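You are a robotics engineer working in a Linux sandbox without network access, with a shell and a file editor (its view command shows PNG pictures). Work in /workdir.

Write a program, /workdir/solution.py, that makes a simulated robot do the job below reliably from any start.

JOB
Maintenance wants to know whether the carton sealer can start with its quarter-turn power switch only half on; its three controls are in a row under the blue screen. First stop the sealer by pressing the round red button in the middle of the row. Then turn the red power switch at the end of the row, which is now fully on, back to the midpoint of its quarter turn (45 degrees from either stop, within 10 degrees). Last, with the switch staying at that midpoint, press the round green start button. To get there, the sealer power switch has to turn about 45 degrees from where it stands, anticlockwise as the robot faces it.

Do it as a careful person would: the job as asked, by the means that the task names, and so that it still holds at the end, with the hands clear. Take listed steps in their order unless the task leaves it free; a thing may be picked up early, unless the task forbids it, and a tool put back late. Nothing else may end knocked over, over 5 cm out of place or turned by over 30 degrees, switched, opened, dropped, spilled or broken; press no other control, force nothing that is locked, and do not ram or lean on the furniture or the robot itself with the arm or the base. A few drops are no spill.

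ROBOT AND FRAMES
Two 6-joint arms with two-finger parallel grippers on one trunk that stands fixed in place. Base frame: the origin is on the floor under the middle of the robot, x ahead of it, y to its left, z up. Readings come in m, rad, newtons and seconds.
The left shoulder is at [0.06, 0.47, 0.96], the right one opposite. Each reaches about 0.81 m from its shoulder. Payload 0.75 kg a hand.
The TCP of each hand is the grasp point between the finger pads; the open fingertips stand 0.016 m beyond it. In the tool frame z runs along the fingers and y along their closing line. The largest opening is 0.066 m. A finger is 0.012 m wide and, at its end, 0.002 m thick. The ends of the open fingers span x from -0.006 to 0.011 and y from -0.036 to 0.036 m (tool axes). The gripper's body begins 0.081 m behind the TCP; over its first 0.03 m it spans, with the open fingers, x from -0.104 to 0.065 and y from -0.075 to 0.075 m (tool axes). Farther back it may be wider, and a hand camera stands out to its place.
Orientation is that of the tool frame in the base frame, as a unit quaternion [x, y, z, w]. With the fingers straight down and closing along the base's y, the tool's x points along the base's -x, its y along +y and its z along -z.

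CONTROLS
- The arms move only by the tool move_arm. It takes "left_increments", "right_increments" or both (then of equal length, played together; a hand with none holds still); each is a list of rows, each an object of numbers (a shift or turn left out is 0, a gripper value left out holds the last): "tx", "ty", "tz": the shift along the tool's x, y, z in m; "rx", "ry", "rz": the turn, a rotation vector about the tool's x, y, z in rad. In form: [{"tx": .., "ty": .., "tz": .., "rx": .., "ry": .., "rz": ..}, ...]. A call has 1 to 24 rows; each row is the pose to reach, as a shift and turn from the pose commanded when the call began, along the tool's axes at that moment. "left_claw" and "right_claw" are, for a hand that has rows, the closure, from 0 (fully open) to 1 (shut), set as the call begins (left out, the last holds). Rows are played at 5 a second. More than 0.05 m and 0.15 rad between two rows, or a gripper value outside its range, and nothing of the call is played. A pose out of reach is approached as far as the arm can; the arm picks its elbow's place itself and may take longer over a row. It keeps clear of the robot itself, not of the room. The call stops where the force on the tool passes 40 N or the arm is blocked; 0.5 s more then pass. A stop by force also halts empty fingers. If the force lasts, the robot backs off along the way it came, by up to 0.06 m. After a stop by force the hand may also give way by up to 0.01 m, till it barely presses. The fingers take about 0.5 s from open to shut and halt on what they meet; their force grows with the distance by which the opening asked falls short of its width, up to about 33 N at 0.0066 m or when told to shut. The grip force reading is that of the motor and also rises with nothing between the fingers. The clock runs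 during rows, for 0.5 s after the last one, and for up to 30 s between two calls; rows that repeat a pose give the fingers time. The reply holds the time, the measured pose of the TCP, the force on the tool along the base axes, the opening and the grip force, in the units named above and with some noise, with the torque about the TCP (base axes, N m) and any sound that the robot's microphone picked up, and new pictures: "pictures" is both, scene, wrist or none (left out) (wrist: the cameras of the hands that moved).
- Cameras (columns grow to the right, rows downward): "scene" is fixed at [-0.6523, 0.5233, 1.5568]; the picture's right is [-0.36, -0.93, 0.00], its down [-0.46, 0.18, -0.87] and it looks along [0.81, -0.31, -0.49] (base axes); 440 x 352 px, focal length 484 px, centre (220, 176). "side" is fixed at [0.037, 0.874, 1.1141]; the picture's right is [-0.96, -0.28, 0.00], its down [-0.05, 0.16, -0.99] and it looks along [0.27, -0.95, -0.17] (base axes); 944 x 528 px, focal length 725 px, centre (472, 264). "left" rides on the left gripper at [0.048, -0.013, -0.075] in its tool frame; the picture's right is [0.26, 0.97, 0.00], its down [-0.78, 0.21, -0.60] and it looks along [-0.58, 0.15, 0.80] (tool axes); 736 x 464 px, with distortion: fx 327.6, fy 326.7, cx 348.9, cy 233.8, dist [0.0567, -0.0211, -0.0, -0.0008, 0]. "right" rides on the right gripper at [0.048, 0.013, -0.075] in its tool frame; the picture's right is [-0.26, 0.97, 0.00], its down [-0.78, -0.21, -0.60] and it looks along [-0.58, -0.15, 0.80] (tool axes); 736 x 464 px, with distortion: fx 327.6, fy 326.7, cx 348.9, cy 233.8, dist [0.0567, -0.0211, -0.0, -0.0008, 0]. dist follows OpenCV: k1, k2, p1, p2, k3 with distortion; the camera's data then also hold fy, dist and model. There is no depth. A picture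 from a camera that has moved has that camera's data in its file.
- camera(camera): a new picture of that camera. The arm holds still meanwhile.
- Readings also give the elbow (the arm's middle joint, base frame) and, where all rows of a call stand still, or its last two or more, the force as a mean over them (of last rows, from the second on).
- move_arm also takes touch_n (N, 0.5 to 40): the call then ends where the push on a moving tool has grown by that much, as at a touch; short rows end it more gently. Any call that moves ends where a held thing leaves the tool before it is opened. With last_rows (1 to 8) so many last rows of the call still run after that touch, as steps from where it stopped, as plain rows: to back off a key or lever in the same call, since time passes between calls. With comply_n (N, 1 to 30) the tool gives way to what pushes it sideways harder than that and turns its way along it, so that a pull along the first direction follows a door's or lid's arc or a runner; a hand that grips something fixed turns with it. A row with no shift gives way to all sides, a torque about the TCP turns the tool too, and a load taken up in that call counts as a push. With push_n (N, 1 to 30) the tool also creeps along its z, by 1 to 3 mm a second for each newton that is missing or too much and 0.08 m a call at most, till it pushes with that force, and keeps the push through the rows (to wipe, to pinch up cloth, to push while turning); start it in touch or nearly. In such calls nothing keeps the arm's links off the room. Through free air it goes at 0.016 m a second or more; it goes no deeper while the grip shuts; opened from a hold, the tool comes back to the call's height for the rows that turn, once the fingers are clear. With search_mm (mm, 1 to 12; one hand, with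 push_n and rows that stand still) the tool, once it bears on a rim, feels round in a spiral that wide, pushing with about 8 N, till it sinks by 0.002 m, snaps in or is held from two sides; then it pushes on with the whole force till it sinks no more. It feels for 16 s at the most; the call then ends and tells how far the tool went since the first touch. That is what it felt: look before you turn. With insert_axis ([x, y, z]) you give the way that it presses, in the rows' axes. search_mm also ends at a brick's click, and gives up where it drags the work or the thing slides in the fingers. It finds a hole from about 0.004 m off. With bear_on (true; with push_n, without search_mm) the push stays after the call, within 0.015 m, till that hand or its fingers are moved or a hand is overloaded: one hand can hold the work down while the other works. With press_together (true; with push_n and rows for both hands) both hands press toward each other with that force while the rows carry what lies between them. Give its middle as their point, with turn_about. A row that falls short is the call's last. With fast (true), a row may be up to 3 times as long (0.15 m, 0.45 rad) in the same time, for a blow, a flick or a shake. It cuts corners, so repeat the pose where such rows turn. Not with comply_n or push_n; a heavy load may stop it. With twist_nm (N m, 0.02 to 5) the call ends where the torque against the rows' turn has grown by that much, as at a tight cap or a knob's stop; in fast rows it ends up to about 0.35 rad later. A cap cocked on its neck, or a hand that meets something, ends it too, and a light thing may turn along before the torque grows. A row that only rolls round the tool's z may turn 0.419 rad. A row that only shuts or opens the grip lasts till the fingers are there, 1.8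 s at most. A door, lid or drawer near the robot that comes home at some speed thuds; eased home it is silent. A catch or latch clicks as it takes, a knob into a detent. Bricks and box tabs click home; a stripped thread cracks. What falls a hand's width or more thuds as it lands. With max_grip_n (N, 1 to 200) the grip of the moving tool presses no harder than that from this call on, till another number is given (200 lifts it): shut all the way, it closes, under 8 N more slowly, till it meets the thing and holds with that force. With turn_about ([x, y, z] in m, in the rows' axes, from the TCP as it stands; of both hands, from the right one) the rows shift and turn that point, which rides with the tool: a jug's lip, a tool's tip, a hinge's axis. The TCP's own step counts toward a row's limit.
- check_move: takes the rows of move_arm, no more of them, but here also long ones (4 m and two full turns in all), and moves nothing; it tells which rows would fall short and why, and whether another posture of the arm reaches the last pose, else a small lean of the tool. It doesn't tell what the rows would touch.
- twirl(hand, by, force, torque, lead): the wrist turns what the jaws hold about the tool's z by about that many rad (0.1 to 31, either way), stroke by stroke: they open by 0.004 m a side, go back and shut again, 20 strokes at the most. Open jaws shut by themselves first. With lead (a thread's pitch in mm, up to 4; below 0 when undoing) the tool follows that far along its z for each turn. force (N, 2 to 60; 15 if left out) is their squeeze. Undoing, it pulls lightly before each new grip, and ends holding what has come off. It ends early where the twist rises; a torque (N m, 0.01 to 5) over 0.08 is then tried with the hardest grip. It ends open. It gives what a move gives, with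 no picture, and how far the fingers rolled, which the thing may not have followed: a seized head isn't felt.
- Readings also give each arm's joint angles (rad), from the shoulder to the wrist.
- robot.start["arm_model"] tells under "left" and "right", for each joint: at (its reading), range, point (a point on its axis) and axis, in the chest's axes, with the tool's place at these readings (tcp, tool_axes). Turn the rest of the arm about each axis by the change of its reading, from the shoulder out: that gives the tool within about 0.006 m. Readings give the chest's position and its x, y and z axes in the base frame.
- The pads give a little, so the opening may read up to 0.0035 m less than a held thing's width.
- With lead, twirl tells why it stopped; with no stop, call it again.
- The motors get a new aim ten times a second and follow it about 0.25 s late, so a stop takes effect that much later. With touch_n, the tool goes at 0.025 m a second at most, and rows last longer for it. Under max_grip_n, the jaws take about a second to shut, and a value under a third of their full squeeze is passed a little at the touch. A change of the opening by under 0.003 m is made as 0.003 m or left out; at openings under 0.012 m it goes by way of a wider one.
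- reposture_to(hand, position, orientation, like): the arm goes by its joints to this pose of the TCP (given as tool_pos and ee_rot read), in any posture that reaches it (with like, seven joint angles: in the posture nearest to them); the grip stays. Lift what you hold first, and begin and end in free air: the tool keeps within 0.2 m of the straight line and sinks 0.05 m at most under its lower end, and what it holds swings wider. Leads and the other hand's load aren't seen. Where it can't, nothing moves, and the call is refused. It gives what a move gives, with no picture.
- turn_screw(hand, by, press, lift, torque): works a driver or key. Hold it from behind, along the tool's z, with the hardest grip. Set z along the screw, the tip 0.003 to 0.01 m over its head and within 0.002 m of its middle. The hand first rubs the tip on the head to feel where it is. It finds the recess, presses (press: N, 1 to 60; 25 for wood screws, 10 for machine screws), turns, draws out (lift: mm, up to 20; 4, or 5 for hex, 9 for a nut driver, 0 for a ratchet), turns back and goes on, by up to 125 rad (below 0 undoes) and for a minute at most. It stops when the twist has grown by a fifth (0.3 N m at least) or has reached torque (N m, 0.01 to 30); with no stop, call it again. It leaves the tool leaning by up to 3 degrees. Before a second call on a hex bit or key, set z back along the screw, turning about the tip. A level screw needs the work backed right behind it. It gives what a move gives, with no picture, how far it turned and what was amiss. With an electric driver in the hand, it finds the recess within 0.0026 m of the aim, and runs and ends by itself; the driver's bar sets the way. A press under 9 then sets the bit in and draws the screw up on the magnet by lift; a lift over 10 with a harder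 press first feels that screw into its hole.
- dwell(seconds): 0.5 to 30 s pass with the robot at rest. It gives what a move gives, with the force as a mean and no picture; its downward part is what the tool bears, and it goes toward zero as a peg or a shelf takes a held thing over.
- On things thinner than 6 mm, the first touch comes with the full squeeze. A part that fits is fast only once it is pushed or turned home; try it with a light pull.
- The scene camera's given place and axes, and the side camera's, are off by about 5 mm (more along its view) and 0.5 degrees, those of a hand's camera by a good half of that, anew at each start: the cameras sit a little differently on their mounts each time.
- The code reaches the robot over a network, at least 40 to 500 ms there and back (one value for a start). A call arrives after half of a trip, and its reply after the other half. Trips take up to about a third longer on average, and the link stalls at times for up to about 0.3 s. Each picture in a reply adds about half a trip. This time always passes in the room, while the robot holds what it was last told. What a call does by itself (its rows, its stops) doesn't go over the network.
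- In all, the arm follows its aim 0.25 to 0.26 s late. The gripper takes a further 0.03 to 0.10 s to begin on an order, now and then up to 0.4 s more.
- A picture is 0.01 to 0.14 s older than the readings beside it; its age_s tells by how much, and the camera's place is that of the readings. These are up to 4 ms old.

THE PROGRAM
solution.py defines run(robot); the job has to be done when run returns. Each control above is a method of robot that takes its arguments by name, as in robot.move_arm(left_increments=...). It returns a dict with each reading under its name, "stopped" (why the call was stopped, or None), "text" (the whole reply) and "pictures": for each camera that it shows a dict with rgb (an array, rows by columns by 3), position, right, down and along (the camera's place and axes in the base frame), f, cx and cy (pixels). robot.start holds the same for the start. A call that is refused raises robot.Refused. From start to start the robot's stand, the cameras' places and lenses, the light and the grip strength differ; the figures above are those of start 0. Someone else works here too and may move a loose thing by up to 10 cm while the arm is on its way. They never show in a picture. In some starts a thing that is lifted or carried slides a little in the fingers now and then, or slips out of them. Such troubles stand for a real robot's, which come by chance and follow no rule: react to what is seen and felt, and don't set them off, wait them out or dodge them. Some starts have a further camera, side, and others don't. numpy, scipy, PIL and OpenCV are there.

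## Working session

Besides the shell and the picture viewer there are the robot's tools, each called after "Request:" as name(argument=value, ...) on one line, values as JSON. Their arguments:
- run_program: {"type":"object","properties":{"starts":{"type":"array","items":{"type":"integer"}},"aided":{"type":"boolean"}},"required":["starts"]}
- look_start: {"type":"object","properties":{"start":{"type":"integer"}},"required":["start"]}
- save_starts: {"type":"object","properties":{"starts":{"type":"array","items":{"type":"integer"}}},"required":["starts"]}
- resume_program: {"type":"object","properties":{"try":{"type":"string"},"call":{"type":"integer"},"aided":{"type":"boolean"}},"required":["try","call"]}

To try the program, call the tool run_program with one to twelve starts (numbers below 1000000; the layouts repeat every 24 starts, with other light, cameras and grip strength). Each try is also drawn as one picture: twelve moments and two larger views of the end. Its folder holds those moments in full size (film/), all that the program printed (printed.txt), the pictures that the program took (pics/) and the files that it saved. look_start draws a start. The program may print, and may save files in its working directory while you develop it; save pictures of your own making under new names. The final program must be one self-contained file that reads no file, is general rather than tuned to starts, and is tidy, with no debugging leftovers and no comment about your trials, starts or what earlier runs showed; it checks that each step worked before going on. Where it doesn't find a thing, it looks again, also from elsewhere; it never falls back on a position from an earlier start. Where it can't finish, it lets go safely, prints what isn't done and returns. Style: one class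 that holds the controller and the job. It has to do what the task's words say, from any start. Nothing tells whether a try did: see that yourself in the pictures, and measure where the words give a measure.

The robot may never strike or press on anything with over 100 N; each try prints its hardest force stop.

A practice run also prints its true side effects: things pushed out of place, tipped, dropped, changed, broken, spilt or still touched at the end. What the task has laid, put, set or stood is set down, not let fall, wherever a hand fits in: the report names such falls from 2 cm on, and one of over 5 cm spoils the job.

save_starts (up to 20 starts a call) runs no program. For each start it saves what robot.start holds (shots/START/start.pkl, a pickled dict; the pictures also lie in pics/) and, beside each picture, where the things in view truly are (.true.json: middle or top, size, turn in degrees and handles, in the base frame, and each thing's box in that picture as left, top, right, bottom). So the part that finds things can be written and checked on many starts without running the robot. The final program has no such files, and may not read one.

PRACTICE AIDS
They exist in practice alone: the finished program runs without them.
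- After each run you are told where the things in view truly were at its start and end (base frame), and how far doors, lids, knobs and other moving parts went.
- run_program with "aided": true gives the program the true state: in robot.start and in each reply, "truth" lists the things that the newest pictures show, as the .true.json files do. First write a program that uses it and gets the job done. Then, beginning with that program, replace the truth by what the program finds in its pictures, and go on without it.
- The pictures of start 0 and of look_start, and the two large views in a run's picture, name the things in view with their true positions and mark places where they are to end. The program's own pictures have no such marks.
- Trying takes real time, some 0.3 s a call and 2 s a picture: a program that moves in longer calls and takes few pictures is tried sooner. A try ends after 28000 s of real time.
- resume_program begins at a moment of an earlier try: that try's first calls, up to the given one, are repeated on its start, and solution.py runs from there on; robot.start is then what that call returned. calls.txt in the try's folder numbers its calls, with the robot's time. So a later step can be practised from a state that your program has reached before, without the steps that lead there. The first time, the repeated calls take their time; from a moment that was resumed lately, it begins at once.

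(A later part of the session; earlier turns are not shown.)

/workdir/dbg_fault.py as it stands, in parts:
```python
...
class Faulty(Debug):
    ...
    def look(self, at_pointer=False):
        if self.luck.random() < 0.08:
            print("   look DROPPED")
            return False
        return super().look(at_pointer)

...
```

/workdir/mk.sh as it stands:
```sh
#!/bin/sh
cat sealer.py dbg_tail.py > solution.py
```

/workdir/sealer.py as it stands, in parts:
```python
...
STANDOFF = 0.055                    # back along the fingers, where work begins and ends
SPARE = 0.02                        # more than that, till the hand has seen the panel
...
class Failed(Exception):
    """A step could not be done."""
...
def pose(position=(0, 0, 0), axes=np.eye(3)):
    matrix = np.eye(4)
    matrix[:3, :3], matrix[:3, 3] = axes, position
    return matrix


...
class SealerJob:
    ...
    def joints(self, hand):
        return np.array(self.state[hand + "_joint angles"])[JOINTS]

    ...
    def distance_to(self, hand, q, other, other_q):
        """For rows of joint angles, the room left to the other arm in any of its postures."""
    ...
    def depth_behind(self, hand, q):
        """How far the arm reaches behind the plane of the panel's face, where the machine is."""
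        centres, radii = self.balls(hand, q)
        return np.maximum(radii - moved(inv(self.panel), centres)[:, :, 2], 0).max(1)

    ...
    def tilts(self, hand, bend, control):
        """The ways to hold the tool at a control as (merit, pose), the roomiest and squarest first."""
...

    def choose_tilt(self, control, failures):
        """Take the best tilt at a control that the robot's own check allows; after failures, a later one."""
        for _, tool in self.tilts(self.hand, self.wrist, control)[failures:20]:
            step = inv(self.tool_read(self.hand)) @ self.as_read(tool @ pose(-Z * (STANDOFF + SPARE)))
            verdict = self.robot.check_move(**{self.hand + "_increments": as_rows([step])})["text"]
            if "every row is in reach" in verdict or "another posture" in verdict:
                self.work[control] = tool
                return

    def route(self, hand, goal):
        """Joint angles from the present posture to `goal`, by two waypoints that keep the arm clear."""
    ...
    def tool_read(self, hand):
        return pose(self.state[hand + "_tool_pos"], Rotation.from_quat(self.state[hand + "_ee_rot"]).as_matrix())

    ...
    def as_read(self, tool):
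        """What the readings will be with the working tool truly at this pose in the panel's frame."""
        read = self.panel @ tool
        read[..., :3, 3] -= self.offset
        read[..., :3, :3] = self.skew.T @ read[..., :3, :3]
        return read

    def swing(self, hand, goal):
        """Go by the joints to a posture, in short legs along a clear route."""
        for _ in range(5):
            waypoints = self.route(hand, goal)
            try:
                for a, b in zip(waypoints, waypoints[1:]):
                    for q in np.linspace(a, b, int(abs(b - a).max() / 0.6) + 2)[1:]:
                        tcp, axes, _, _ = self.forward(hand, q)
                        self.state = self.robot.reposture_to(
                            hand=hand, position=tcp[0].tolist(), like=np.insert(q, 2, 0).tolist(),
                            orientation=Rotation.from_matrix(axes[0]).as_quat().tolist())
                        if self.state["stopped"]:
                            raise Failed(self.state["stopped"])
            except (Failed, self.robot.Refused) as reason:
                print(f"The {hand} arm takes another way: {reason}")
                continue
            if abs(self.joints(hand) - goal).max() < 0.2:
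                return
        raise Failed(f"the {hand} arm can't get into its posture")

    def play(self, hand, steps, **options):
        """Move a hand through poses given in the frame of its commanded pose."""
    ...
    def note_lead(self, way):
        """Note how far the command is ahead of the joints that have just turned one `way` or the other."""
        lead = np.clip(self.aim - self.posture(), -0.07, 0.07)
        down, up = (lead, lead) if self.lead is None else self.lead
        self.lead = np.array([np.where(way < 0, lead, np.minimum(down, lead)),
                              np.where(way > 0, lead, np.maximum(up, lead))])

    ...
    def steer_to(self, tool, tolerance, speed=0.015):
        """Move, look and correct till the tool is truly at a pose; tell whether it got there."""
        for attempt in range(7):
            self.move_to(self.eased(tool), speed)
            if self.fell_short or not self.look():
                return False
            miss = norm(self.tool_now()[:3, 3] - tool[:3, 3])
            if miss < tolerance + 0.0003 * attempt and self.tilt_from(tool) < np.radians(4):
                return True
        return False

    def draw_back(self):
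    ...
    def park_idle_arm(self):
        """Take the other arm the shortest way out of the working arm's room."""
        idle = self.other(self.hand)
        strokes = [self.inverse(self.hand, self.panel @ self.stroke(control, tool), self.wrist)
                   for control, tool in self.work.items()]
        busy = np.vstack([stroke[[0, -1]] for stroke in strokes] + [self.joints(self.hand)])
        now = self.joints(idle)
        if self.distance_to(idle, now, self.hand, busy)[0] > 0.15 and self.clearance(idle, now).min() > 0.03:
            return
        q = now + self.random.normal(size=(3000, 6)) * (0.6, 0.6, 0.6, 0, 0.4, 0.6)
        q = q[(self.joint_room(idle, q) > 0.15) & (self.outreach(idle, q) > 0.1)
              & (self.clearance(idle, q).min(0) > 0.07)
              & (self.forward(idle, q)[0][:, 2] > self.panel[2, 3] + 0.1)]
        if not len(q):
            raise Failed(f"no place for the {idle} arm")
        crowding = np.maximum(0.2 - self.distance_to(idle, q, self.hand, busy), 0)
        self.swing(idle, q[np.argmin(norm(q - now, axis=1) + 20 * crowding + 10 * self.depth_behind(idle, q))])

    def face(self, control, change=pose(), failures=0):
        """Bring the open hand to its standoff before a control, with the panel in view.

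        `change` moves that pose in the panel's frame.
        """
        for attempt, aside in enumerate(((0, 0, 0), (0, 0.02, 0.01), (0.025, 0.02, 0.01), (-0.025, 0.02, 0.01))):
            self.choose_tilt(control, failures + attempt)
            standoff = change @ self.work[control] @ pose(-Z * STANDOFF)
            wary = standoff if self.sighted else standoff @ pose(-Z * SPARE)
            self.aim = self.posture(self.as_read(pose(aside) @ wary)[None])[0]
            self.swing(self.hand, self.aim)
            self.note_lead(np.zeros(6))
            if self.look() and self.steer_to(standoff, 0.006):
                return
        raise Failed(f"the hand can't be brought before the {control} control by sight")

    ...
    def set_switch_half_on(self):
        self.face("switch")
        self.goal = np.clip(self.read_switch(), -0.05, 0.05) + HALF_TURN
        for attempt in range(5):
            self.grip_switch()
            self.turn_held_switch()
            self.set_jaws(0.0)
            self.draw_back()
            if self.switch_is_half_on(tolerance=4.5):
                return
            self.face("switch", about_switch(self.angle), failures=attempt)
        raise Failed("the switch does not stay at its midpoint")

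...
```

```bash
cd /workdir && ls runs | tail -20; cat dbg_tail.py; echo ------; cat dbg_fault.py; echo -----; cat dbg_log.py; echo ----; cat runs/019_start58/printed.txt; wc runs/019_start58/log.txt
```

```text
016_start62
016_start7
016_start9
017_start39
018_start34
018_start37
018_start41
018_start46
018_start49
018_start52
018_start58
018_start61
018_start63
018_start65
018_start69
018_start76
019_start46
019_start58
019_start69
019_start9


np.set_printoptions(precision=1, suppress=True, linewidth=220)
_track, LAST = track_panel, {}


def track_panel(*args):
    view, pointer, seen = _track(*args)
    LAST["seen"] = dict(seen, pointer=pointer is not None)
    return view, pointer, seen


class Debug(SealerJob):
    def where(self):
        t = self.tool_now()
        z = t[:3, 2]
        return "tip %s p%.1f y%.1f r%.1f" % (moved(t, TIP) * 1000, np.degrees(np.arcsin(-z[1])),
                                           np.degrees(np.arctan2(-z[0], -z[2])), np.degrees(np.arctan2(-t[1, 1], -t[0, 1])))

    def force(self):
        return "F %s" % (self.panel[:3, :3].T @ self.state[self.hand + "_contact_force"])

    def look(self, at_pointer=False):
        ok = super().look(at_pointer)
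        print("   look%s %s t=%.1f" % ("N" if self.near_panel else " ", "ok" if ok else "NONE", self.state["clock"]), self.where(),
              "off", self.offset * 1000, "skew", np.degrees(rotvec(self.skew)), "ang %.1f" % np.degrees(self.angle),
              " ".join("%.2f" % v for v in LAST["seen"].values()), "" if self.mount is not None else "NOMOUNT")
        return ok

    def play(self, hand, steps, **options):
        super().play(hand, steps, **options)
        s = self.state
        notes = [l for l in s["text"].splitlines() if any(w in l for w in ("heard", "short", "reach"))]
        if hand != self.hand:
            print("  play", hand, s["stopped"], notes)
            return
        print("  play %2d" % len(steps), steps[-1][:3, 3] * 1000, np.degrees(rotvec(steps[-1][:3, :3])), "->", self.where(), self.force(),
              "gap %.1f" % (1000 * s[hand + "_finger_gap"]), "STOPPED " + str(s["stopped"]) if s["stopped"] else "", notes or "")

    def move_to(self, tool, speed=0.015, in_free_air=True):
        print(" move_to", moved(tool, TIP) * 1000, "lead", np.degrees(self.lead[0]), np.degrees(self.lead[1]))
        super().move_to(tool, speed, in_free_air)

    def swing(self, hand, goal):
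        print("swing", hand, np.degrees(goal))
        super().swing(hand, goal)
        print("   reached", np.degrees(self.joints(hand) - goal), "t=%.1f" % self.state["clock"])

    def get_ready(self):
        super().get_ready()
        print("panel", self.panel[:3, 3] * 1000, self.panel[:3, 2] * 100, self.hand, self.wrist,
              [(round(np.degrees(np.arcsin(-t[1, 2]))), round(np.degrees(np.arctan2(-t[0, 2], -t[2, 2])))) for t in self.work.values()])


def run(robot):
    Debug(robot).run()
------


_find, COUNT = find_panel, [0]


def find_panel(*args):
    COUNT[0] += 1
    return None if COUNT[0] <= 8 else _find(*args)


class Faulty(Debug):
    turns = 0
    luck = np.random.default_rng(5)

    def look(self, at_pointer=False):
        if self.luck.random() < 0.08:
            print("   look DROPPED")
            return False
        return super().look(at_pointer)

    def turn_held_switch(self):
        goal = self.goal
        if self.holds_switch():
            self.turns += 1
            self.goal = goal + np.radians({1: -22, 2: 14}.get(self.turns, 0))
        super().turn_held_switch()
        self.goal = goal


def run(robot):
    import contextlib
    with open("log.txt", "w") as log, contextlib.redirect_stdout(log):
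        job = Faulty(robot)
        job.luck = np.random.default_rng(int(robot.start["pictures"]["scene"]["rgb"].sum()))
        job.run()
    print(open("log.txt").read().splitlines()[-1])
-----


def run(robot):
    import contextlib
    with open("log.txt", "w") as log, contextlib.redirect_stdout(log):
        Debug(robot).run()
    print(open("log.txt").read().splitlines()[-1])
----
Gave up: the left arm can't get into its posture. Not done: turn the power switch to its midpoint; press START; stand clear with the switch at its midpoint.
  199  4023 20672 runs/019_start58/log.txt
```

```bash
cd /workdir && cut -c1-260 runs/019_start58/log.txt | tail -130
```

```text
   look  ok t=73.4 tip [106.1  20.6  59.6] p29.5 y0.8 r-0.3 off [ -6.4 -15.    4.2] skew [ 1.2 -3.5 -4.2] ang 0.8 0.57 1.00 1.00 0.55 1.00 
 move_to [106.8  23.1  58.8] lead [-0.2 -1.7 -0.4 -0.5 -0.2 -0.1] [ 0.1 -0.3  0.2 -0.1  0.2  0.2]
  play  4 [-8.5 -3.8 -3.1] [ 0.4 -0.3 -1.2] -> tip [105.7  22.4  58.2] p29.5 y1.1 r-0.4 F [ -0.7 -10.   -0.4] gap 65.9  
   look  ok t=75.1 tip [105.8  22.6  58.2] p29.6 y1.2 r-0.4 off [ -6.4 -15.2   4.4] skew [ 1.3 -3.4 -4.2] ang 0.9 0.54 1.00 1.00 0.54 1.00 
   look  ok t=75.1 tip [105.8  22.8  58.3] p29.7 y1.2 r-0.4 off [ -6.5 -15.1   4.5] skew [ 1.2 -3.4 -4.2] ang 0.9 0.54 1.00 1.00 0.54 1.00 
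The switch stands 0.8 degrees back from fully on.
swing left [ 84.1   1.6 140.3 109.7 -62.3 -41.5]
   reached [ 0.1  0.8 -0.2  0.6  0.  -0.2] t=77.6
   look  ok t=77.6 tip [105.9  18.8  59.6] p30.2 y0.2 r0.4 off [ -6.5 -14.9   4.1] skew [ 1.2 -3.5 -4.2] ang 0.9 0.58 1.00 1.00 0.54 1.00 
 move_to [106.4  22.9  58.9] lead [-0.1 -1.8 -0.5 -0.6 -0.2 -0.1] [ 0.1 -0.3  0.3 -0.1  0.2  0.2]
  play  4 [-9.5 -4.2 -5.1] [ 0.4  0.1 -1.4] -> tip [105.9  23.1  59.7] p30.3 y-0.2 r0.4 F [ -1.  -11.2   0.1] gap 65.9  
   look  ok t=79.4 tip [106.2  23.6  59.9] p30.4 y-0.1 r0.4 off [ -6.6 -15.2   4.6] skew [ 1.2 -3.4 -4.1] ang 1.1 0.55 1.00 1.00 0.55 1.00 
 move_to [106.6  10.4  37.3] lead [-0.2 -1.4 -0.8 -0.6 -0.4 -0.2] [ 0.1 -0.3  0.3 -0.   0.2  0.2]
  play  7 [ 2.9 -3.3 29.3] [0.2 0.1 0.8] -> tip [108.5  12.8  37.1] p30.3 y-0.5 r1.3 F [-8.4  4.5  3.6] gap 65.9  
   lookN ok t=81.7 tip [108.5  12.2  36.7] p30.3 y-0.8 r1.1 off [ -6.2 -15.1   4. ] skew [ 1.4 -3.4 -4.4] ang 0.9 0.00 1.00 1.00 0.41 1.00 
 move_to [107.    1.9  22.5] lead [-0.3 -1.4 -0.7 -0.5 -0.4 -0.2] [ 0.1 -0.   0.3 -0.   0.2 -0.2]
  play  6 [ 0.6  1.  17.7] [-0. -0.  0.] -> tip [107.8   2.1  22.1] p30.3 y-0.8 r1.2 F [-8.1  4.6  4.2] gap 65.9  
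   lookN ok t=83.8 tip [108.2   1.6  22. ] p30.4 y-1.0 r1.2 off [ -6.1 -15.4   3.5] skew [ 1.5 -3.3 -4.7] ang 0.9 0.00 0.92 1.00 0.29 1.00 
 move_to [107.2  -4.6  11.3] lead [-0.2 -1.4 -0.7 -0.5 -0.4 -0.3] [ 0.1 -0.1  0.3 -0.   0.2 -0.3]
  play  5 [-1.4 -0.4 12.4] [ 0.1 -0.  -0.1] -> tip [107.5  -4.6  11. ] p30.4 y-1.0 r1.0 F [-9.3  4.3  5. ] gap 65.9  
   lookN ok t=85.6 tip [107.7  -4.6  11.2] p30.5 y-0.9 r0.8 off [ -6.3 -15.6   3.5] skew [ 1.6 -3.2 -4.7] ang 0.7 0.00 0.84 1.00 0.00 1.00 
  play  3 [0. 0. 0.] [0. 0. 0.] -> tip [107.   -4.7  10.4] p30.5 y-0.8 r1.0 F [-10.5   6.9   6.7] gap 39.9  
   lookN ok t=87.4 tip [106.8  -4.7  10.2] p30.5 y-0.6 r1.0 off [ -6.  -15.5   3.5] skew [ 1.6 -3.2 -4.6] ang 1.4 0.00 0.97 1.00 0.00 1.00 
 move_to [108.1  -4.6  10.2] lead [-0.2 -1.4 -0.6 -0.5 -0.4 -0.3] [ 0.1 -0.1  0.3 -0.   0.2 -0. ]
  play  7 [-2.8  5.8 -2.2] [  8.3  -0.1 -14.3] -> tip [107.2  -4.1   8.7] p28.9 y-9.5 r16.7 F [11.2 -5.8 -4. ] gap 40.1  
   lookN ok t=89.7 tip [108.2  -4.3  10.4] p28.7 y-9.4 r16.8 off [ -7.8 -16.4   3.4] skew [ 1.5 -3.3 -4.4] ang 17.0 0.00 0.40 1.00 0.03 1.00 
 move_to [109.3  -3.8  10.4] lead [-0.2 -1.4 -0.6 -0.5 -0.4 -0.3] [ 0.1 -0.1  0.3 -0.   0.2 -0. ]
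  play  7 [-3.   2.3  0.8] [  7.9  -0.8 -13.6] -> tip [108.1  -2.9   8.7] p25.1 y-17.3 r32.6 F [ 10.5  -6.9 -10.6] gap 39.9  
   lookN ok t=92.2 tip [109.5  -3.6   9.7] p25.1 y-17.6 r32.9 off [ -8.7 -17.7   2.6] skew [ 1.2 -3.2 -4.6] ang 32.9 0.00 0.36 1.00 0.01 1.00 
 move_to [110.4  -2.8   9.7] lead [-0.2 -1.4 -0.6 -0.5 -0.4 -0.3] [ 0.1 -0.1  0.3 -0.   0.2 -0. ]
  play  7 [2.7 6.9 2.9] [  7.2   0.4 -12.8] -> tip [109.2  -1.6   7.2] p19.1 y-23.3 r48.3 F [ 6.4  6.5 -8.4] gap 39.9  
   lookN ok t=94.5 tip [110.6  -3.1  10.7] p19.0 y-23.1 r48.6 off [-12.2 -19.1   1. ] skew [ 0.9 -3.1 -4.3] ang 48.9 0.00 0.31 1.00 0.00 1.00 
 move_to [111.1  -2.4  10.7] lead [-0.2 -1.4 -0.6 -0.5 -0.4 -0.3] [ 0.1 -0.1  0.3 -0.   0.2 -0. ]
  play  6 [-2.1  0.5  1.2] [ 5.1 -0.5 -8.4] -> tip [110.5  -1.    9. ] p14.6 y-25.9 r58.3 F [ 5.2  8.1 -4.4] gap 39.9  
   lookN ok t=96.6 tip [111.2  -1.8  10.7] p14.7 y-25.7 r58.5 off [-13.9 -19.7   0.3] skew [ 0.7 -2.9 -4.1] ang 58.4 0.00 0.29 1.00 0.00 1.00 
  play  3 [0. 0. 0.] [0. 0. 0.] -> tip [111.7  -2.5  12.1] p14.7 y-25.8 r59.0 F [ 1.4  7.4 -1.8] gap 65.9  
 move_to [109.6  -1.2  16.4] lead [-0.2 -1.4 -0.6 -0.5 -0.4 -0.3] [ 0.1 -0.1  0.3 -0.   0.2 -0. ]
  play  4 [-2.1 -6.9 -6.6] [ 0.9 -0.3 -0.7] -> tip [109.8   0.1  15.7] p14.6 y-25.8 r59.2 F [  6.8 -13.9  -5.5] gap 65.9  
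 move_to [106.7   0.6  22.5] lead [-0.2 -1.4 -0.6 -0.5 -0.4 -0.3] [ 0.1 -0.1  0.3 -0.   0.2 -0. ]
  play  5 [-0.2  0.5 -7. ] [-0.  0. -0.] -> tip [106.9   1.   22.8] p14.6 y-25.7 r59.2 F [  8.1 -13.8  -4.7] gap 65.9  
 move_to [103.3   2.6  29.5] lead [-0.2 -1.4 -0.6 -0.5 -0.3 -0.3] [-0.1 -0.1  0.3 -0.3  0.2 -0. ]
  play  5 [-0.4  0.9 -7.7] [-0.1  0.1  0.3] -> tip [103.6   1.7  30.2] p14.6 y-25.9 r58.7 F [  7.4 -12.7  -5.8] gap 65.9  
 move_to [88.6 11.5 60. ] lead [-0.2 -1.8 -0.6 -0.5  0.1 -0.3] [-0.2 -0.1  0.3 -0.1  0.2 -0. ]
  play  6 [ -1.7   2.1 -34.5] [-0.3  0.  -0.5] -> tip [88.7 12.8 59.5] p14.5 y-25.7 r59.3 F [  9.5 -12.3  -3.3] gap 65.9  
   look  ok t=105.0 tip [87.8 13.5 60.7] p14.6 y-26.6 r59.6 off [-14.9 -18.6   1. ] skew [ 0.3 -2.7 -4.8] ang 58.9 0.00 1.00 1.00 0.05 1.00 
The switch stands 58.7 degrees back from fully on.
swing left [ 79.8   5.2 164.1  60.7 -67.2  54.1]
   reached [ 0.  -0.1  0.3 -0.2 -0.1  0.2] t=107.2
   look  ok t=107.2 tip [86.  11.4 58.8] p14.9 y-26.3 r58.9 off [-14.5 -18.6   0.5] skew [ 0.4 -2.7 -4.6] ang 58.7 0.00 1.00 1.00 0.07 1.00 
 move_to [87.3 11.9 58.8] lead [-0.2 -1.6 -0.6 -0.5  0.1 -0.5] [ 0.1 -0.   0.3  0.4  0.3 -0. ]
  play  4 [ 1.4 -2.   0.7] [ 0.1  0.  -0.1] -> tip [86.8 10.5 58.8] p15.1 y-26.2 r58.7 F [-8.8  5.2  3.6] gap 65.9  
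   look  ok t=109.0 tip [86.6 10.7 58.8] p15.1 y-26.5 r58.7 off [-14.5 -18.4   0.8] skew [ 0.4 -2.7 -4.9] ang 58.8 0.00 1.00 1.00 0.05 1.00 
 move_to [98.1  5.4 37.2] lead [-0.2 -1.6 -0.6 -0.5  0.1 -0.6] [ 0.1 -0.   0.3  0.4  0.2 -0. ]
  play  7 [ 2.3 -3.2 25.9] [0.2 0.4 0. ] -> tip [98.7  4.7 37.9] p15.3 y-26.9 r58.6 F [-7.4  6.6  5.5] gap 65.9  
   lookN ok t=111.3 tip [99.1  4.6 37.5] p15.5 y-26.8 r58.5 off [-14.1 -18.8   0.6] skew [ 0.6 -2.6 -4.8] ang 58.7 0.00 1.00 1.00 0.03 1.00 
 move_to [105.4   0.9  22.6] lead [-0.1 -1.6 -0.7  0.1 -0.  -0.6] [ 0.1  0.1  0.3  0.4 -0.  -0.2]
  play  6 [-0.7 -1.3 16.7] [ 0. -0.  0.] -> tip [105.2   1.2  22.2] p15.4 y-26.9 r58.4 F [-7.6  7.1  5.6] gap 65.9  
   lookN ok t=113.4 tip [105.6   1.3  22. ] p15.5 y-26.7 r58.4 off [-13.9 -19.3   0.8] skew [ 0.6 -2.5 -4.6] ang 58.8 0.00 0.68 1.00 0.03 1.00 
 move_to [110.9  -2.5  11.3] lead [ 0.1 -1.6 -0.7  0.4 -0.1 -0.6] [ 0.1  0.1  0.3  0.4 -0.1 -0.2]
  play  5 [ 0.6 -0.3 12.6] [ 0. -0.  0.] -> tip [110.4  -2.9  11.3] p15.7 y-26.7 r58.5 F [-7.3  6.9  5.8] gap 65.9  
   lookN ok t=115.3 tip [110.5  -3.1  10.8] p16.1 y-26.6 r58.5 off [-13.4 -19.4   0.8] skew [ 0.5 -2.  -4.4] ang 59.0 0.00 0.40 1.00 0.06 1.00 
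  play  3 [0. 0. 0.] [0. 0. 0.] -> tip [112.2  -2.2  10.8] p15.8 y-26.6 r58.5 F [-9.8  2.4  5.6] gap 39.9  
   look DROPPED
  play  3 [0. 0. 0.] [0. 0. 0.] -> tip [111.6  -3.6  10. ] p16.1 y-26.5 r58.3 F [-4.5  2.5  5.2] gap 65.9  
 move_to [109.5  -2.2  14.3] lead [ 0.3 -1.6 -0.8  0.5 -0.2 -0.6] [ 0.3  0.2  0.3  0.5 -0.2 -0.3]
  play  4 [-4.4 -2.7 -8.7] [ 0.5 -0.2 -0.3] -> tip [108.5  -2.3  14.2] p16.2 y-26.4 r58.3 F [  7.7 -12.4  -6.1] gap 65.9  
 move_to [106.5  -0.2  20.3] lead [ 0.3 -1.6 -0.8  0.5 -0.2 -0.6] [ 0.3  0.2  0.3  0.5 -0.2 -0.3]
  play  5 [-0.4  0.5 -7. ] [-0.   0.   0.2] -> tip [106.   -0.7  19.9] p16.1 y-26.3 r58.2 F [  8.4 -13.   -5.4] gap 65.9  
 move_to [103.1   2.   27.2] lead [ 0.3 -1.7 -0.8  0.4 -0.1 -0.5] [ 0.3  0.2  0.4  0.4 -0.1 -0.3]
  play  5 [-0.1  0.  -8.2] [ 0.1  0.2 -0. ] -> tip [102.4   2.   27.7] p16.1 y-26.3 r58.2 F [  8.5 -12.5  -5.4] gap 65.9  
 move_to [88.  11.7 57.3] lead [ 0.  -1.7 -0.8 -0.1 -0.1 -0.4] [ 0.   0.2  0.3 -0.1 -0.1 -0.3]
  play  6 [ -1.3   2.2 -34.1] [-0.   0.3 -0.1] -> tip [88.5 12.3 57.3] p16.2 y-26.7 r58.2 F [ 10.4 -12.9  -4.6] gap 65.9  
   look  ok t=124.9 tip [87.5 12.9 58.7] p15.5 y-27.1 r58.4 off [-14.9 -18.3   1.1] skew [ 0.4 -2.8 -4.9] ang 57.7 0.00 1.00 1.00 0.05 1.00 
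The switch stands 57.5 degrees back from fully on.
swing left [ 87.8  14.3 156.8  77.1 -74.8  51.5]
   reached [ 0.2  0.1 -0.3 -0.4 -0.1  0. ] t=129.2
   look  ok t=129.2 tip [98.3  8.8 61.8] p10.5 y-17.3 r57.9 off [-13.9 -19.4   0.1] skew [ 0.5 -2.5 -4.5] ang 57.8 0.54 0.89 1.00 0.07 1.00 
 move_to [93.8  8.4 62.2] lead [-0.2 -1.3 -0.8 -0.1 -0.5 -0.1] [ 0.2  0.2  0.3  0.4  0.2 -0. ]
  play  4 [-6.4 -3.9 -2.1] [ 1.  -0.4 -1.2] -> tip [91.4  8.6 61.2] p10.5 y-16.6 r57.9 F [  9.  -10.3  -0.2] gap 65.9  
   look  ok t=130.9 tip [91.8  8.1 61.1] p10.6 y-16.4 r57.8 off [-13.8 -19.7  -0.3] skew [ 0.6 -2.4 -4.4] ang 57.5 0.60 0.92 1.00 0.12 1.00 
 move_to [100.8   3.9  38.7] lead [-0.2 -1.2 -0.8 -0.2 -0.5 -0.1] [0.2 0.2 0.4 0.4 0.2 0.2]
  play  7 [ 9.7 -0.5 27.2] [-0.6  0.3  0.2] -> tip [102.2   3.1  38.6] p10.6 y-16.4 r58.2 F [-8.9  7.1  3.5] gap 65.9  
   lookN ok t=133.3 tip [102.3   3.5  38. ] p10.7 y-16.5 r58.1 off [-13.2 -19.9   0.1] skew [ 0.7 -2.3 -4.5] ang 57.6 0.00 0.96 1.00 0.08 1.00 
 move_to [105.7   0.7  22.7] lead [-0.2 -1.2 -0.5 -0.3 -0.5 -0.2] [ 0.2 -0.1  0.4  0.4  0.3  0.2]
  play  6 [-0.6 -0.8 16.1] [ 0. -0.  0.] -> tip [105.2   0.9  22.8] p10.7 y-16.5 r58.0 F [-8.   7.6  4.3] gap 65.9  
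   lookN ok t=135.4 tip [105.5   1.1  22.5] p10.8 y-16.5 r57.9 off [-12.9 -20.2   0.3] skew [ 0.7 -2.3 -4.5] ang 57.4 0.00 0.98 1.00 0.06 1.00 
 move_to [109.5  -1.7  10.5] lead [-0.2 -1.2 -0.6 -0.3 -0.5 -0.2] [ 0.2 -0.1  0.4  0.4  0.2  0.2]
  play  5 [ 0.9 -0.8 13. ] [ 0. -0.  0.] -> tip [109.   -1.7  11.1] p10.8 y-16.5 r57.9 F [-8.4  7.1  5.5] gap 65.9  
   look DROPPED
  play  3 [0. 0. 0.] [0. 0. 0.] -> tip [109.3  -1.7  11. ] p10.8 y-16.5 r57.9 F [-6.4  6.   3.8] gap 65.9  
 move_to [107.9  -0.8  15.7] lead [-0.3 -1.2 -0.7 -0.4 -0.5 -0.2] [ 0.2 -0.   0.4  0.4  0.3  0.2]
  play  4 [-6.3 -1.3 -9.5] [ 0.4 -0.6 -0.2] -> tip [107.1  -1.2  15.5] p10.7 y-16.2 r57.7 F [ 7.3 -8.2 -4.1] gap 65.9  
 move_to [105.9   0.5  22.3] lead [-0.3 -1.2 -0.7 -0.4 -0.5 -0.2] [ 0.2 -0.   0.4  0.4  0.3  0.2]
  play  5 [ 0.1  1.2 -6.9] [-0.2  0.2 -0.4] -> tip [104.   -1.   22.8] p11.0 y-16.2 r57.9 F [  5.6 -11.2  -2.8] gap 65.9  
 move_to [103.7   2.   29.8] lead [-0.3 -1.3 -0.7 -0.4 -0.5 -0.2] [ 0.1 -0.   0.2  0.   0.3 -0. ]
  play  5 [ 0.  -2.  -7.4] [0.5 0.1 0.3] -> tip [103.4   0.9  29.4] p10.7 y-16.5 r57.6 F [  7.5 -13.   -4.1] gap 65.9  
 move_to [93.9  8.6 62.8] lead [-0.3 -1.7 -0.7 -0.4 -0.3 -0.3] [ 0.2 -0.   0.2  0.2  0.3 -0. ]
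  play  6 [ -1.7   1.9 -35.4] [-0.3  0.2 -0.4] -> tip [94.1 10.6 62.3] p10.7 y-16.4 r58.2 F [  8.8 -13.4  -1.3] gap 65.9  
   look  ok t=144.9 tip [93.6 10.3 63.2] p10.5 y-16.3 r58.4 off [-13.9 -19.7  -0.1] skew [ 0.6 -2.5 -4.4] ang 57.6 0.52 0.92 1.00 0.10 1.00 
The switch stands 57.4 degrees back from fully on.
swing left [ 73.3  -1.4 166.9  51.  -60.6  52.4]
   reached [ 0.2  0.9 -0.4 -0.3  0.3  0.1] t=149.5
   look  ok t=149.5 tip [86.2 12.6 58.4] p17.9 y-31.4 r57.4 off [-14.6 -17.7   1.6] skew [ 0.3 -3.  -4.9] ang 57.7 0.00 1.00 1.00 0.04 1.00 
 move_to [84.9 14.1 56.8] lead [-0.3 -1.2 -0.7 -0.4 -0.3 -0. ] [ 0.3 -0.   0.5  0.2  0.3  0.1]
  play  4 [-0.6 -1.2  0.2] [0.  0.6 0.1] -> tip [83.6 12.4 56.9] p18.5 y-31.4 r56.9 F [ 9.9 -7.7  0. ] gap 65.9  
   look  ok t=151.2 tip [83.5 12.5 56.4] p18.5 y-31.2 r56.8 off [-14.1 -17.6   1.7] skew [ 0.4 -3.1 -4.6] ang 57.7 0.00 1.00 1.00 0.06 1.00 
 move_to [96.9  6.2 36.4] lead [ 0.1 -0.9 -0.7 -0.2 -0.5  0.3] [ 0.3 -0.   0.4  0.2 -0.5  0.3]
  play  7 [ 4.2 -6.8 28.9] [ 0.3 -0.  -0.1] -> tip [98.6  8.2 36.4] p18.2 y-31.2 r57.2 F [-7.   8.9  5.6] gap 65.9  
   lookN ok t=153.5 tip [98.9  7.8 36. ] p18.4 y-31.2 r57.0 off [-13.6 -18.    1.3] skew [ 0.6 -2.9 -4.7] ang 57.7 0.00 1.00 1.00 0.03 1.00 
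 move_to [105.1   1.1  22.4] lead [-0.2 -0.9 -0.5 -0.7 -0.6  0.3] [ 0.3  0.2  0.4  0.2 -0.6  0.3]
  play  6 [-0.2  1.6 16.4] [0. 0. 0.] -> tip [105.   -0.   22.7] p18.5 y-31.5 r56.9 F [-7.3  8.5  5.4] gap 65.9  
   look DROPPED
  play  3 [0. 0. 0.] [0. 0. 0.] -> tip [105.3   0.2  22.5] p18.3 y-31.4 r57.0 F [-6.   9.   5.5] gap 65.9  
 move_to [102.9   1.8  26.6] lead [-0.1 -0.9 -0.6 -0.1 -0.4  0.1] [ 0.3 -0.   0.4  0.2 -0.4  0.1]
  play  4 [-1.5  1.9 -9.6] [0. 0. 0.] -> tip [101.5  -1.2  27.4] p18.8 y-31.2 r56.7 F [  7.5 -13.3  -6.8] gap 65.9  
 move_to [99.4  4.  32.2] lead [-0.1 -0.9 -0.6 -0.1 -0.4  0.1] [ 0.3 -0.   0.4  0.2 -0.4  0.1]
  play  5 [-0.4  0.5 -6.9] [-0.  0. -0.] -> tip [98.5  2.  32.2] p18.7 y-31.0 r56.8 F [  7.  -14.5  -5.7] gap 65.9  
 move_to [95.4  6.5 38.7] lead [-0.1 -1.2 -0.6 -0.3 -0.5  0. ] [ 0.1 -0.   0.4 -0.3 -0.4  0.1]
  play  5 [-0.6 -1.4 -8.2] [0.4 0.2 0.1] -> tip [95.4  7.3 38.3] p18.1 y-31.4 r57.1 F [  8.9 -13.9  -5.8] gap 65.9  
 move_to [81.3 15.5 61.8] lead [-0.1 -1.2 -0.6 -0.3 -0.5 -0. ] [ 0.2 -0.   0.4 -0.2 -0.3  0.1]
  play  5 [ -0.8   2.5 -28.2] [-0.2  0.1 -0. ] -> tip [80.7 15.  62.2] p18.4 y-31.7 r57.0 F [  9.4 -12.3  -4.8] gap 65.9  
   look  ok t=163.1 tip [80.  15.6 63.1] p18.1 y-31.8 r57.3 off [-14.5 -17.2   1.8] skew [ 0.3 -3.1 -4.8] ang 57.6 0.00 1.00 1.00 0.04 1.00 
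The switch stands 57.5 degrees back from fully on.
swing left [ 90.   18.6 152.7  83.1 -77.9  50.5]
The left arm takes another way: it found no way there; nothing moved
The left arm takes another way: it found no way there; nothing moved
The left arm takes another way: it found no way there; nothing moved
The left arm takes another way: it found no way there; nothing moved
The left arm takes another way: it found no way there; nothing moved
Gave up: the left arm can't get into its posture. Not done: turn the power switch to its midpoint; press START; stand clear with the switch at its midpoint.
```

```bash
cd /workdir && tail -30 runs/019_start58/calls.txt | cut -c1-400; ls runs/019_start58; cat audit.py | head -60
```

```text
121 133.3 s move_arm
122 133.4 s camera
123 135.4 s move_arm
124 135.5 s camera
125 137.3 s move_arm
126 138.5 s move_arm
127 139.9 s move_arm
128 141.5 s move_arm
129 143.1 s move_arm
130 144.9 s move_arm
131 144.9 s camera
132 145.3 s check_move
133 147.4 s reposture_to
134 148.6 s reposture_to
135 149.5 s reposture_to
136 149.6 s camera
137 151.2 s move_arm
138 151.3 s camera
139 153.5 s move_arm
140 153.6 s camera
141 155.6 s move_arm
142 156.8 s move_arm
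143 158.2 s move_arm
144 159.8 s move_arm
145 161.4 s move_arm
146 163.1 s move_arm
147 163.1 s camera
148 163.4 s check_move
149 165.5 s reposture_to
150 166.8 s reposture_to
calls.txt
film
film.png
log.txt
pics
printed.txt
solution.py
import sys,glob,re,numpy as np
for d in sorted(glob.glob(f'runs/{sys.argv[1]}_*')):
    L=open((glob.glob(d+'/**/log.txt',recursive=True)+[d+'/printed.txt'])[0]).read().splitlines()
    t='\n'.join(L)
    F=[[float(x) for x in m.split()] for m in re.findall(r'F \[(.*?)\]',t)]
    grips=sum(1 for l in L if re.match(r'  play  3',l) and 30<float(re.search(r'gap ([-\d.]+)',l)[1])<50) if F else -1
    print(d,'none',t.count('NONE'),'nomount',t.count('NOMOUNT'),'stopped',t.count('STOPPED'),'way',t.count('another way'),'short',t.count('short by'),'heard',re.findall(r'heard: ([\w ,]+)',t),'swings',t.count('swing'),'grips',grips,'looks',t.count('look'),'Fmax',np.linalg.norm(F,axis=1).max().round() if F else '',re.findall(r'stands ([\d.]+)',t),L[-1][:30])
```

```bash
cd /workdir && cp sealer.py sealer_v6.py && python3 - <<'EOF'
import re
s=open('sealer.py').read()
def rep(a,b):
    global s
    assert s.count(a)==1,(a,s.count(a))
    s=s.replace(a,b)

rep('''    def choose_tilt(self, control, failures):
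        """Take the best tilt at a control that the robot's own check allows; after failures, a later one."""
        for _, tool in self.tilts(self.hand, self.wrist, control)[failures:20]:
            step = inv(self.tool_read(self.hand)) @ self.as_read(tool @ pose(-Z * (STANDOFF + SPARE)))
''','''    def choose_tilt(self, control, change, failures):
        """Take the best tilt at a control that the robot's own check allows; after failures, a later one."""
        options = self.tilts(self.hand, self.wrist, control)[:20]
        for _, tool in options[failures:] + options[:failures]:
            step = inv(self.tool_read(self.hand)) @ self.as_read(change @ tool @ pose(-Z * (STANDOFF + SPARE)))
''')

rep('''        """Go by the joints to a posture, in short legs along a clear route."""
        for _ in range(5):
            waypoints = self.route(hand, goal)
            try:
                for a, b in zip(waypoints, waypoints[1:]):
''','''        """Go by the joints to a posture, in short legs along a clear route; tell whether it got there."""
        for _ in range(5):
            try:
                waypoints = self.route(hand, goal)
                for a, b in zip(waypoints, waypoints[1:]):
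''')
rep('''                return
        raise Failed(f"the {hand} arm can't get into its posture")
''','''                return True
        return False
''')
rep('''        if not len(q):
            raise Failed(f"no place for the {idle} arm")
        crowding = np.maximum(0.2 - self.distance_to(idle, q, self.hand, busy), 0)
        self.swing(idle, q[np.argmin(norm(q - now, axis=1) + 20 * crowding + 10 * self.depth_behind(idle, q))])
''','''        if len(q):
            crowding = np.maximum(0.2 - self.distance_to(idle, q, self.hand, busy), 0)
            cost = norm(q - now, axis=1) + 20 * crowding + 10 * self.depth_behind(idle, q)
            if any(self.swing(idle, place) for place in q[np.argsort(cost)[:3]]):
                return
        raise Failed(f"the {idle} arm can't be taken out of the way")
''')
rep('''            self.choose_tilt(control, failures + attempt)
''','''            self.choose_tilt(control, change, failures + attempt)
''')
rep('''            self.swing(self.hand, self.aim)
            self.note_lead(np.zeros(6))
            if self.look() and self.steer_to(standoff, 0.006):
                return
''','''            if self.swing(self.hand, self.aim):
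                self.note_lead(np.zeros(6))
                if self.look() and self.steer_to(standoff, 0.006):
                    return
''')
open('sealer.py','w').write(s)

d=open('dbg_tail.py').read()
d=d.replace('''        super().swing(hand, goal)
        print("   reached", np.degrees(self.joints(hand) - goal), "t=%.1f" % self.state["clock"])
''','''        ok = super().swing(hand, goal)
        print("   reached", ok, np.degrees(self.joints(hand) - goal), "t=%.1f" % self.state["clock"])
        return ok
''')
open('dbg_tail.py','w').write(d)
EOF
diff sealer_v6.py sealer.py; cat sealer.py dbg_tail.py dbg_fault.py > solution.py; python3 -c "import solution"; awk 'length>120' sealer.py
```

```text
567c567
<     def choose_tilt(self, control, failures):
---
>     def choose_tilt(self, control, change, failures):
569,570c569,571
<         for _, tool in self.tilts(self.hand, self.wrist, control)[failures:20]:
<             step = inv(self.tool_read(self.hand)) @ self.as_read(tool @ pose(-Z * (STANDOFF + SPARE)))
---
>         options = self.tilts(self.hand, self.wrist, control)[:20]
>         for _, tool in options[failures:] + options[:failures]:
>             step = inv(self.tool_read(self.hand)) @ self.as_read(change @ tool @ pose(-Z * (STANDOFF + SPARE)))
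634c635
<         """Go by the joints to a posture, in short legs along a clear route."""
---
>         """Go by the joints to a posture, in short legs along a clear route; tell whether it got there."""
636d636
<             waypoints = self.route(hand, goal)
637a638
>                 waypoints = self.route(hand, goal)
650,651c651,652
<                 return
<         raise Failed(f"the {hand} arm can't get into its posture")
---
>                 return True
>         return False
805,808c806,811
<         if not len(q):
<             raise Failed(f"no place for the {idle} arm")
<         crowding = np.maximum(0.2 - self.distance_to(idle, q, self.hand, busy), 0)
<         self.swing(idle, q[np.argmin(norm(q - now, axis=1) + 20 * crowding + 10 * self.depth_behind(idle, q))])
---
>         if len(q):
>             crowding = np.maximum(0.2 - self.distance_to(idle, q, self.hand, busy), 0)
>             cost = norm(q - now, axis=1) + 20 * crowding + 10 * self.depth_behind(idle, q)
>             if any(self.swing(idle, place) for place in q[np.argsort(cost)[:3]]):
>                 return
>         raise Failed(f"the {idle} arm can't be taken out of the way")
816c819
<             self.choose_tilt(control, failures + attempt)
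---
>             self.choose_tilt(control, change, failures + attempt)
820,823c823,826
<             self.swing(self.hand, self.aim)
<             self.note_lead(np.zeros(6))
<             if self.look() and self.steer_to(standoff, 0.006):
<                 return
---
>             if self.swing(self.hand, self.aim):
>                 self.note_lead(np.zeros(6))
>                 if self.look() and self.steer_to(standoff, 0.006):
>                     return
```

```bash
cd /workdir && sed -i 's/if self.switch_is_half_on(tolerance=4.5):/if self.switch_is_half_on(tolerance=4.5 + 0.7 * attempt):/' sealer.py && grep -n "switch_is_half_on" sealer.py && cat sealer.py dbg_tail.py dbg_fault.py > solution.py; python3 -c "import solution"
```

```text
890:    def switch_is_half_on(self, tolerance):
903:            if self.switch_is_half_on(tolerance=4.5 + 0.7 * attempt):
917:        if not self.switch_is_half_on(tolerance=9):
```

Request:
run_program(starts=[58,63,76])

```text
start 58: the program ran to its end; ended at 180 s after 163 calls; force stops 0; side effects: none; picture: runs/020_start58/film.png
truly, at the start (base frame, m): sealer stop button middle [0.309, 0.315, 0.885], slid to -0.0 (shut 0.0, open 0.004); sealer power switch middle [0.305, 0.208, 0.885], turned to 90.0 degrees (shut 0.0, open 90.0); sealer start button middle [0.309, 0.418, 0.885], slid to -0.0 (shut 0.0, open 0.004)
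truly, at the end (base frame, m): sealer stop button middle [0.309, 0.315, 0.885], slid to -0.0 (shut 0.0, open 0.004); sealer power switch middle [0.305, 0.208, 0.885], turned to 32.9 degrees (shut 0.0, open 90.0); sealer start button middle [0.309, 0.418, 0.885], slid to -0.0 (shut 0.0, open 0.004)
truly, parts that move: sealer stop button slides from 0 (shut) to 4 (open) mm: -0 at the start, -0 to 4 on the way, -0 at the end; sealer power switch turns from 0 (shut) to 90 (open) degrees: 90 at the start, 31.7 to 90 on the way, 32.9 at the end; sealer start button slides from 0 (shut) to 4 (open) mm: -0 at the start, -0 to -0 on the way, -0 at the end
Gave up: the switch does not stay at its midpoint. Not done: turn the power switch to its midpoint; press START; stand clear with the switch at its midpoint.

start 63: the program ran to its end; ended at 218 s after 171 calls; force stops 0; side effects: none; picture: runs/020_start63/film.png
truly, at the start (base frame, m): sealer stop button middle [0.309, 0.315, 0.885], slid to -0.0 (shut 0.0, open 0.004); sealer power switch middle [0.305, 0.208, 0.885], turned to 90.0 degrees (shut 0.0, open 90.0); sealer start button middle [0.309, 0.418, 0.885], slid to -0.0 (shut 0.0, open 0.004)
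truly, at the end (base frame, m): sealer stop button middle [0.309, 0.315, 0.885], slid to -0.0 (shut 0.0, open 0.004); sealer power switch middle [0.305, 0.208, 0.885], turned to 44.9 degrees (shut 0.0, open 90.0); sealer start button middle [0.309, 0.418, 0.885], slid to -0.0 (shut 0.0, open 0.004)
truly, parts that move: sealer stop button slides from 0 (shut) to 4 (open) mm: -0 at the start, -0 to 4 on the way, -0 at the end; sealer power switch turns from 0 (shut) to 90 (open) degrees: 90 at the start, 30.9 to 90 on the way, 44.9 at the end; sealer start button slides from 0 (shut) to 4 (open) mm: -0 at the start, -0 to 4 on the way, -0 at the end
Done: sealer stopped, power switch half on, START pressed.

start 76: the program ran to its end; ended at 192 s after 141 calls; force stops 0; side effects: none; picture: runs/020_start76/film.png
truly, at the start (base frame, m): sealer stop button middle [0.309, 0.315, 0.885], slid to -0.0 (shut 0.0, open 0.004); sealer power switch middle [0.305, 0.208, 0.885], turned to 90.0 degrees (shut 0.0, open 90.0); sealer start button middle [0.309, 0.418, 0.885], slid to -0.0 (shut 0.0, open 0.004)
truly, at the end (base frame, m): sealer stop button middle [0.309, 0.315, 0.885], slid to -0.0 (shut 0.0, open 0.004); sealer power switch middle [0.305, 0.208, 0.885], turned to 32.4 degrees (shut 0.0, open 90.0); sealer start button middle [0.309, 0.418, 0.885], slid to -0.0 (shut 0.0, open 0.004)
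truly, parts that move: sealer stop button slides from 0 (shut) to 4 (open) mm: -0 at the start, -0 to 4 on the way, -0 at the end; sealer power switch turns from 0 (shut) to 90 (open) degrees: 90 at the start, 32.4 to 90 on the way, 32.4 at the end; sealer start button slides from 0 (shut) to 4 (open) mm: -0 at the start, -0 to -0 on the way, -0 at the end
Gave up: the switch does not stay at its midpoint. Not done: turn the power switch to its midpoint; press START; stand clear with the switch at its midpoint.
```

```bash
cd /workdir && for s in 58 76 63; do echo == $s; grep -n "DROPPED\|stands\|NONE\|STOPPED\|another way\|reached\|clicked\|gap 39\|gap 40" runs/020_start$s/log.txt | cut -c1-150; done
```

```text
== 58
4:   reached True [ 0.2  2.7 -0.1  0.3  0.3  0.3] t=10.2
7:   reached True [-0.1 -0.2 -0.3 -0.   0.5  0. ] t=21.5
11:   look DROPPED
13:   reached True [-0.2  0.8 -0.1  0.1  0.5 -0.3] t=27.7
40:The stop button clicked.
42:   reached True [ 0.2 -0.1  0.7  0.7  0.5  0.2] t=54.6
57:  play  3 [0. 0. 0.] [0. 0. 0.] -> tip [106.7  -5.6  10.4] p29.9 y0.8 r-0.4 F [-2.1  8.2  3.3] gap 40.1  
58:   look DROPPED
68:   look DROPPED
70:   reached True [-0.1  0.6 -0.1 -0.  -0.1  0.4] t=74.7
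76:The switch stands 0.8 degrees back from fully on.
78:   reached True [ 0.2  1.1 -0.3  0.6 -0.2 -0.2] t=79.1
92:  play  3 [0. 0. 0.] [0. 0. 0.] -> tip [106.7  -5.2  11.3] p30.6 y-0.1 r0.2 F [-11.2   6.1   6. ] gap 39.9  
95:  play  7 [-3.5  6.  -3.2] [  8.3  -0.2 -14.4] -> tip [107.4  -4.3   9.7] p29.2 y-9.4 r16.0 F [14.1 -9.5 -7.3] gap 39.9  
98:  play  7 [-2.8  2.   0.8] [  8.2  -0.4 -13.5] -> tip [108.9  -3.6   9.6] p25.5 y-17.1 r31.8 F [ 13.6 -11.1 -11.6] gap 39.9  
101:  play  7 [3.8 8.  3.9] [  7.    0.5 -12.4] -> tip [110.2  -1.8   7.1] p19.6 y-23.3 r47.9 F [ 5.   9.  -5.5] gap 39.9  
104:  play  6 [-2.3  0.6  1.2] [ 5.4 -0.3 -8.9] -> tip [111.1  -0.9  10.2] p15.0 y-26.0 r58.0 F [ 8.5  7.1 -8.7] gap 39.9  
116:The switch stands 58.2 degrees back from fully on.
118:   reached True [0.1 0.  0.6 0.  0.2 0.4] t=108.6
132:  play  3 [0. 0. 0.] [0. 0. 0.] -> tip [112.2  -2.3  10.2] p15.7 y-26.6 r58.2 F [-8.4  3.5  6.3] gap 39.9  
133:   look DROPPED
144:The switch stands 57.1 degrees back from fully on.
146:   reached True [ 0.   0.  -0.4 -0.3 -0.3  0. ] t=131.2
159:   look DROPPED
170:The switch stands 57.0 degrees back from fully on.
172:   reached True [-0.   0.4 -0.4 -0.7  0.4  0.3] t=152.0
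182:   look DROPPED
193:The switch stands 57.0 degrees back from fully on.
195:The left arm takes another way: it found no way there; nothing moved
196:The left arm takes another way: it found no way there; nothing moved
197:The left arm takes another way: it found no way there; nothing moved
198:The left arm takes another way: it found no way there; nothing moved
199:The left arm takes another way: it found no way there; nothing moved
200:   reached False [  1.4  -7.1  -4.3 -10.5  -7.   -0.9] t=169.7
202:   reached True [ 0.1  1.3 -0.3 -0.6 -0.1  0.6] t=178.2
== 76
5:   reached True [-0.2  0.  -0.4 -0.3  0.5  0.4] t=21.2
35:The stop button clicked.
37:   reached True [ 0.1 -0.3  0.7  0.4  0.5  0. ] t=56.6
48:   look DROPPED
59:The switch stands 0.1 degrees back from fully on.
61:   reached True [ 0.2  1.9  0.  -0.1 -0.1  0.5] t=76.9
75:  play  3 [0. 0. 0.] [0. 0. 0.] -> tip [105.6  -3.5  10.2] p25.2 y1.1 r-1.3 F [-8.4  4.9  4.4] gap 40.0  
78:  play  7 [-6.2  5.4 -2.3] [  6.9  -0.1 -15.7] -> tip [107.5  -2.8  10.1] p24.3 y-6.7 r15.2 F [12.8 -9.6 -0.5] gap 40.0  
81:  play  5 [-0.5 -0.8 -0. ] [ 3.   0.1 -5.9] -> tip [107.8  -3.5   9.9] p23.7 y-9.2 r21.0 F [ 11.5 -10.1  -1. ] gap 40.0  
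93:The switch stands 22.4 degrees back from fully on.
95:   reached True [ 0.2 -0.3 -0.1  0.3  0.6 -0.2] t=109.7
108:   look DROPPED
119:The switch stands 22.5 degrees back from fully on.
121:   reached True [ 0.3  1.7 -0.3  0.4  0.4  0.2] t=134.3
135:  play  3 [0. 0. 0.] [0. 0. 0.] -> tip [107.6  -4.6  10.7] p28.1 y-12.2 r21.7 F [-4.8  6.1  8. ] gap 40.0  
138:  play  7 [ 1.2  8.2 -0.3] [  7.5  -0.2 -13.3] -> tip [111.3  -3.5  12. ] p23.3 y-20.0 r37.9 F [5.9 9.5 3.2] gap 40.0  
141:  play  7 [ 2.5 -1.1 -0.8] [  8.6   0.3 -13.9] -> tip [112.4  -2.8  12.9] p17.1 y-26.2 r54.7 F [ 4.  11.7  7.4] gap 40.0  
144:  play  4 [ 2.3 -2.  -1.5] [ 2.5  0.8 -3.7] -> tip [111.3  -3.4  11.4] p15.6 y-27.7 r58.7 F [ 3.8 10.7  3.1] gap 40.0  
156:The switch stands 57.9 degrees back from fully on.
158:   reached True [ 0.2  1.5 -0.2 -0.1 -0.1  0.2] t=170.2
165:   look DROPPED
176:The switch stands 57.9 degrees back from fully on.
178:   reached True [ 0.  -0.4 -0.3 -0.4  0.1 -0.1] t=189.7
== 63
4:   reached True [ 0.2  1.8  0.9  0.1  0.1 -0.3] t=10.8
7:   reached True [-0.1 -0.  -0.3 -0.1  0.4  0.4] t=21.1
8:   look DROPPED
10:   reached True [-0.   1.2  0.5 -0.1  0.4  0.2] t=25.5
37:The stop button clicked.
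39:   reached True [ 0.3 -0.1  0.6  0.6  0.3  0. ] t=57.4
54:  play  3 [0. 0. 0.] [0. 0. 0.] -> tip [106.3  -4.1  10.4] p24.6 y0.4 r-0.7 F [-13.1   9.1   5.1] gap 40.0  
57:  play  7 [-2.2  5.7 -1.4] [  6.6  -0.  -14.8] -> tip [107.9  -3.2   9.7] p23.5 y-6.8 r15.5 F [14.6 -6.8 -1.8] gap 40.0  
60:  play  5 [-0.7 -0.1  0.6] [ 3.1 -0.3 -6.7] -> tip [108.2  -3.3   9.7] p22.3 y-9.4 r21.9 F [10.1 -5.   1.9] gap 40.0  
72:The switch stands 21.3 degrees back from fully on.
74:   reached True [ 0.1 -0.2  0.8  0.   0.4  0.2] t=86.6
94:  play  7 [-0.2  0.7  0.4] [  7.    0.2 -14.9] -> tip [110.   -2.3  11.4] p14.8 y-20.1 r54.9 F [ 0.1 11.8  3.7] gap 40.8  
97:  play  4 [ 0.  -1.2  0.2] [ 1.3 -0.  -2.2] -> tip [110.5  -4.6  21.1] p13.9 y-20.7 r57.3 F [2.  7.5 5.3] gap 40.8  
109:The switch stands 59.1 degrees back from fully on.
111:   reached True [ 0.5  0.9 -0.6  0.5 -0.2 -0.1] t=120.1
112:   look DROPPED
114:   reached True [ 0.1 -0.1 -0.3 -0.1 -0.3  0.2] t=124.7
115:   look DROPPED
117:   reached True [ 0.2  1.6 -0.2 -0.5 -0.2  0.5] t=129.3
124:   look DROPPED
135:The switch stands 59.5 degrees back from fully on.
137:   reached True [ 0.2 -0.3 -0.4 -0.2  0.  -0.4] t=148.1
151:  play  3 [0. 0. 0.] [0. 0. 0.] -> tip [110.1  -2.6  10. ] p10.6 y-17.6 r59.5 F [-7.5  9.4  4.8] gap 39.6  
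154:  play  7 [-1.5 -9.9 -0.8] [-4.  -0.2 11.6] -> tip [109.3  -3.5  10.5] p14.5 y-14.2 r45.5 F [ -4.5 -13.2  -2.3] gap 40.0  
166:The switch stands 45.0 degrees back from fully on.
168:   reached True [ 0.3 -0.6 -0.3  0.1  0.5 -0.2] t=178.2
169:   look DROPPED
171:   reached True [-0.3 -0.5  0.  -0.   0.6 -0.2] t=180.6
200:The start button clicked.
202:   reached True [ 0.2 -0.2  0.   0.7  0.2  0. ] t=213.0
210:The switch stands 45.3 degrees back from fully on.
```

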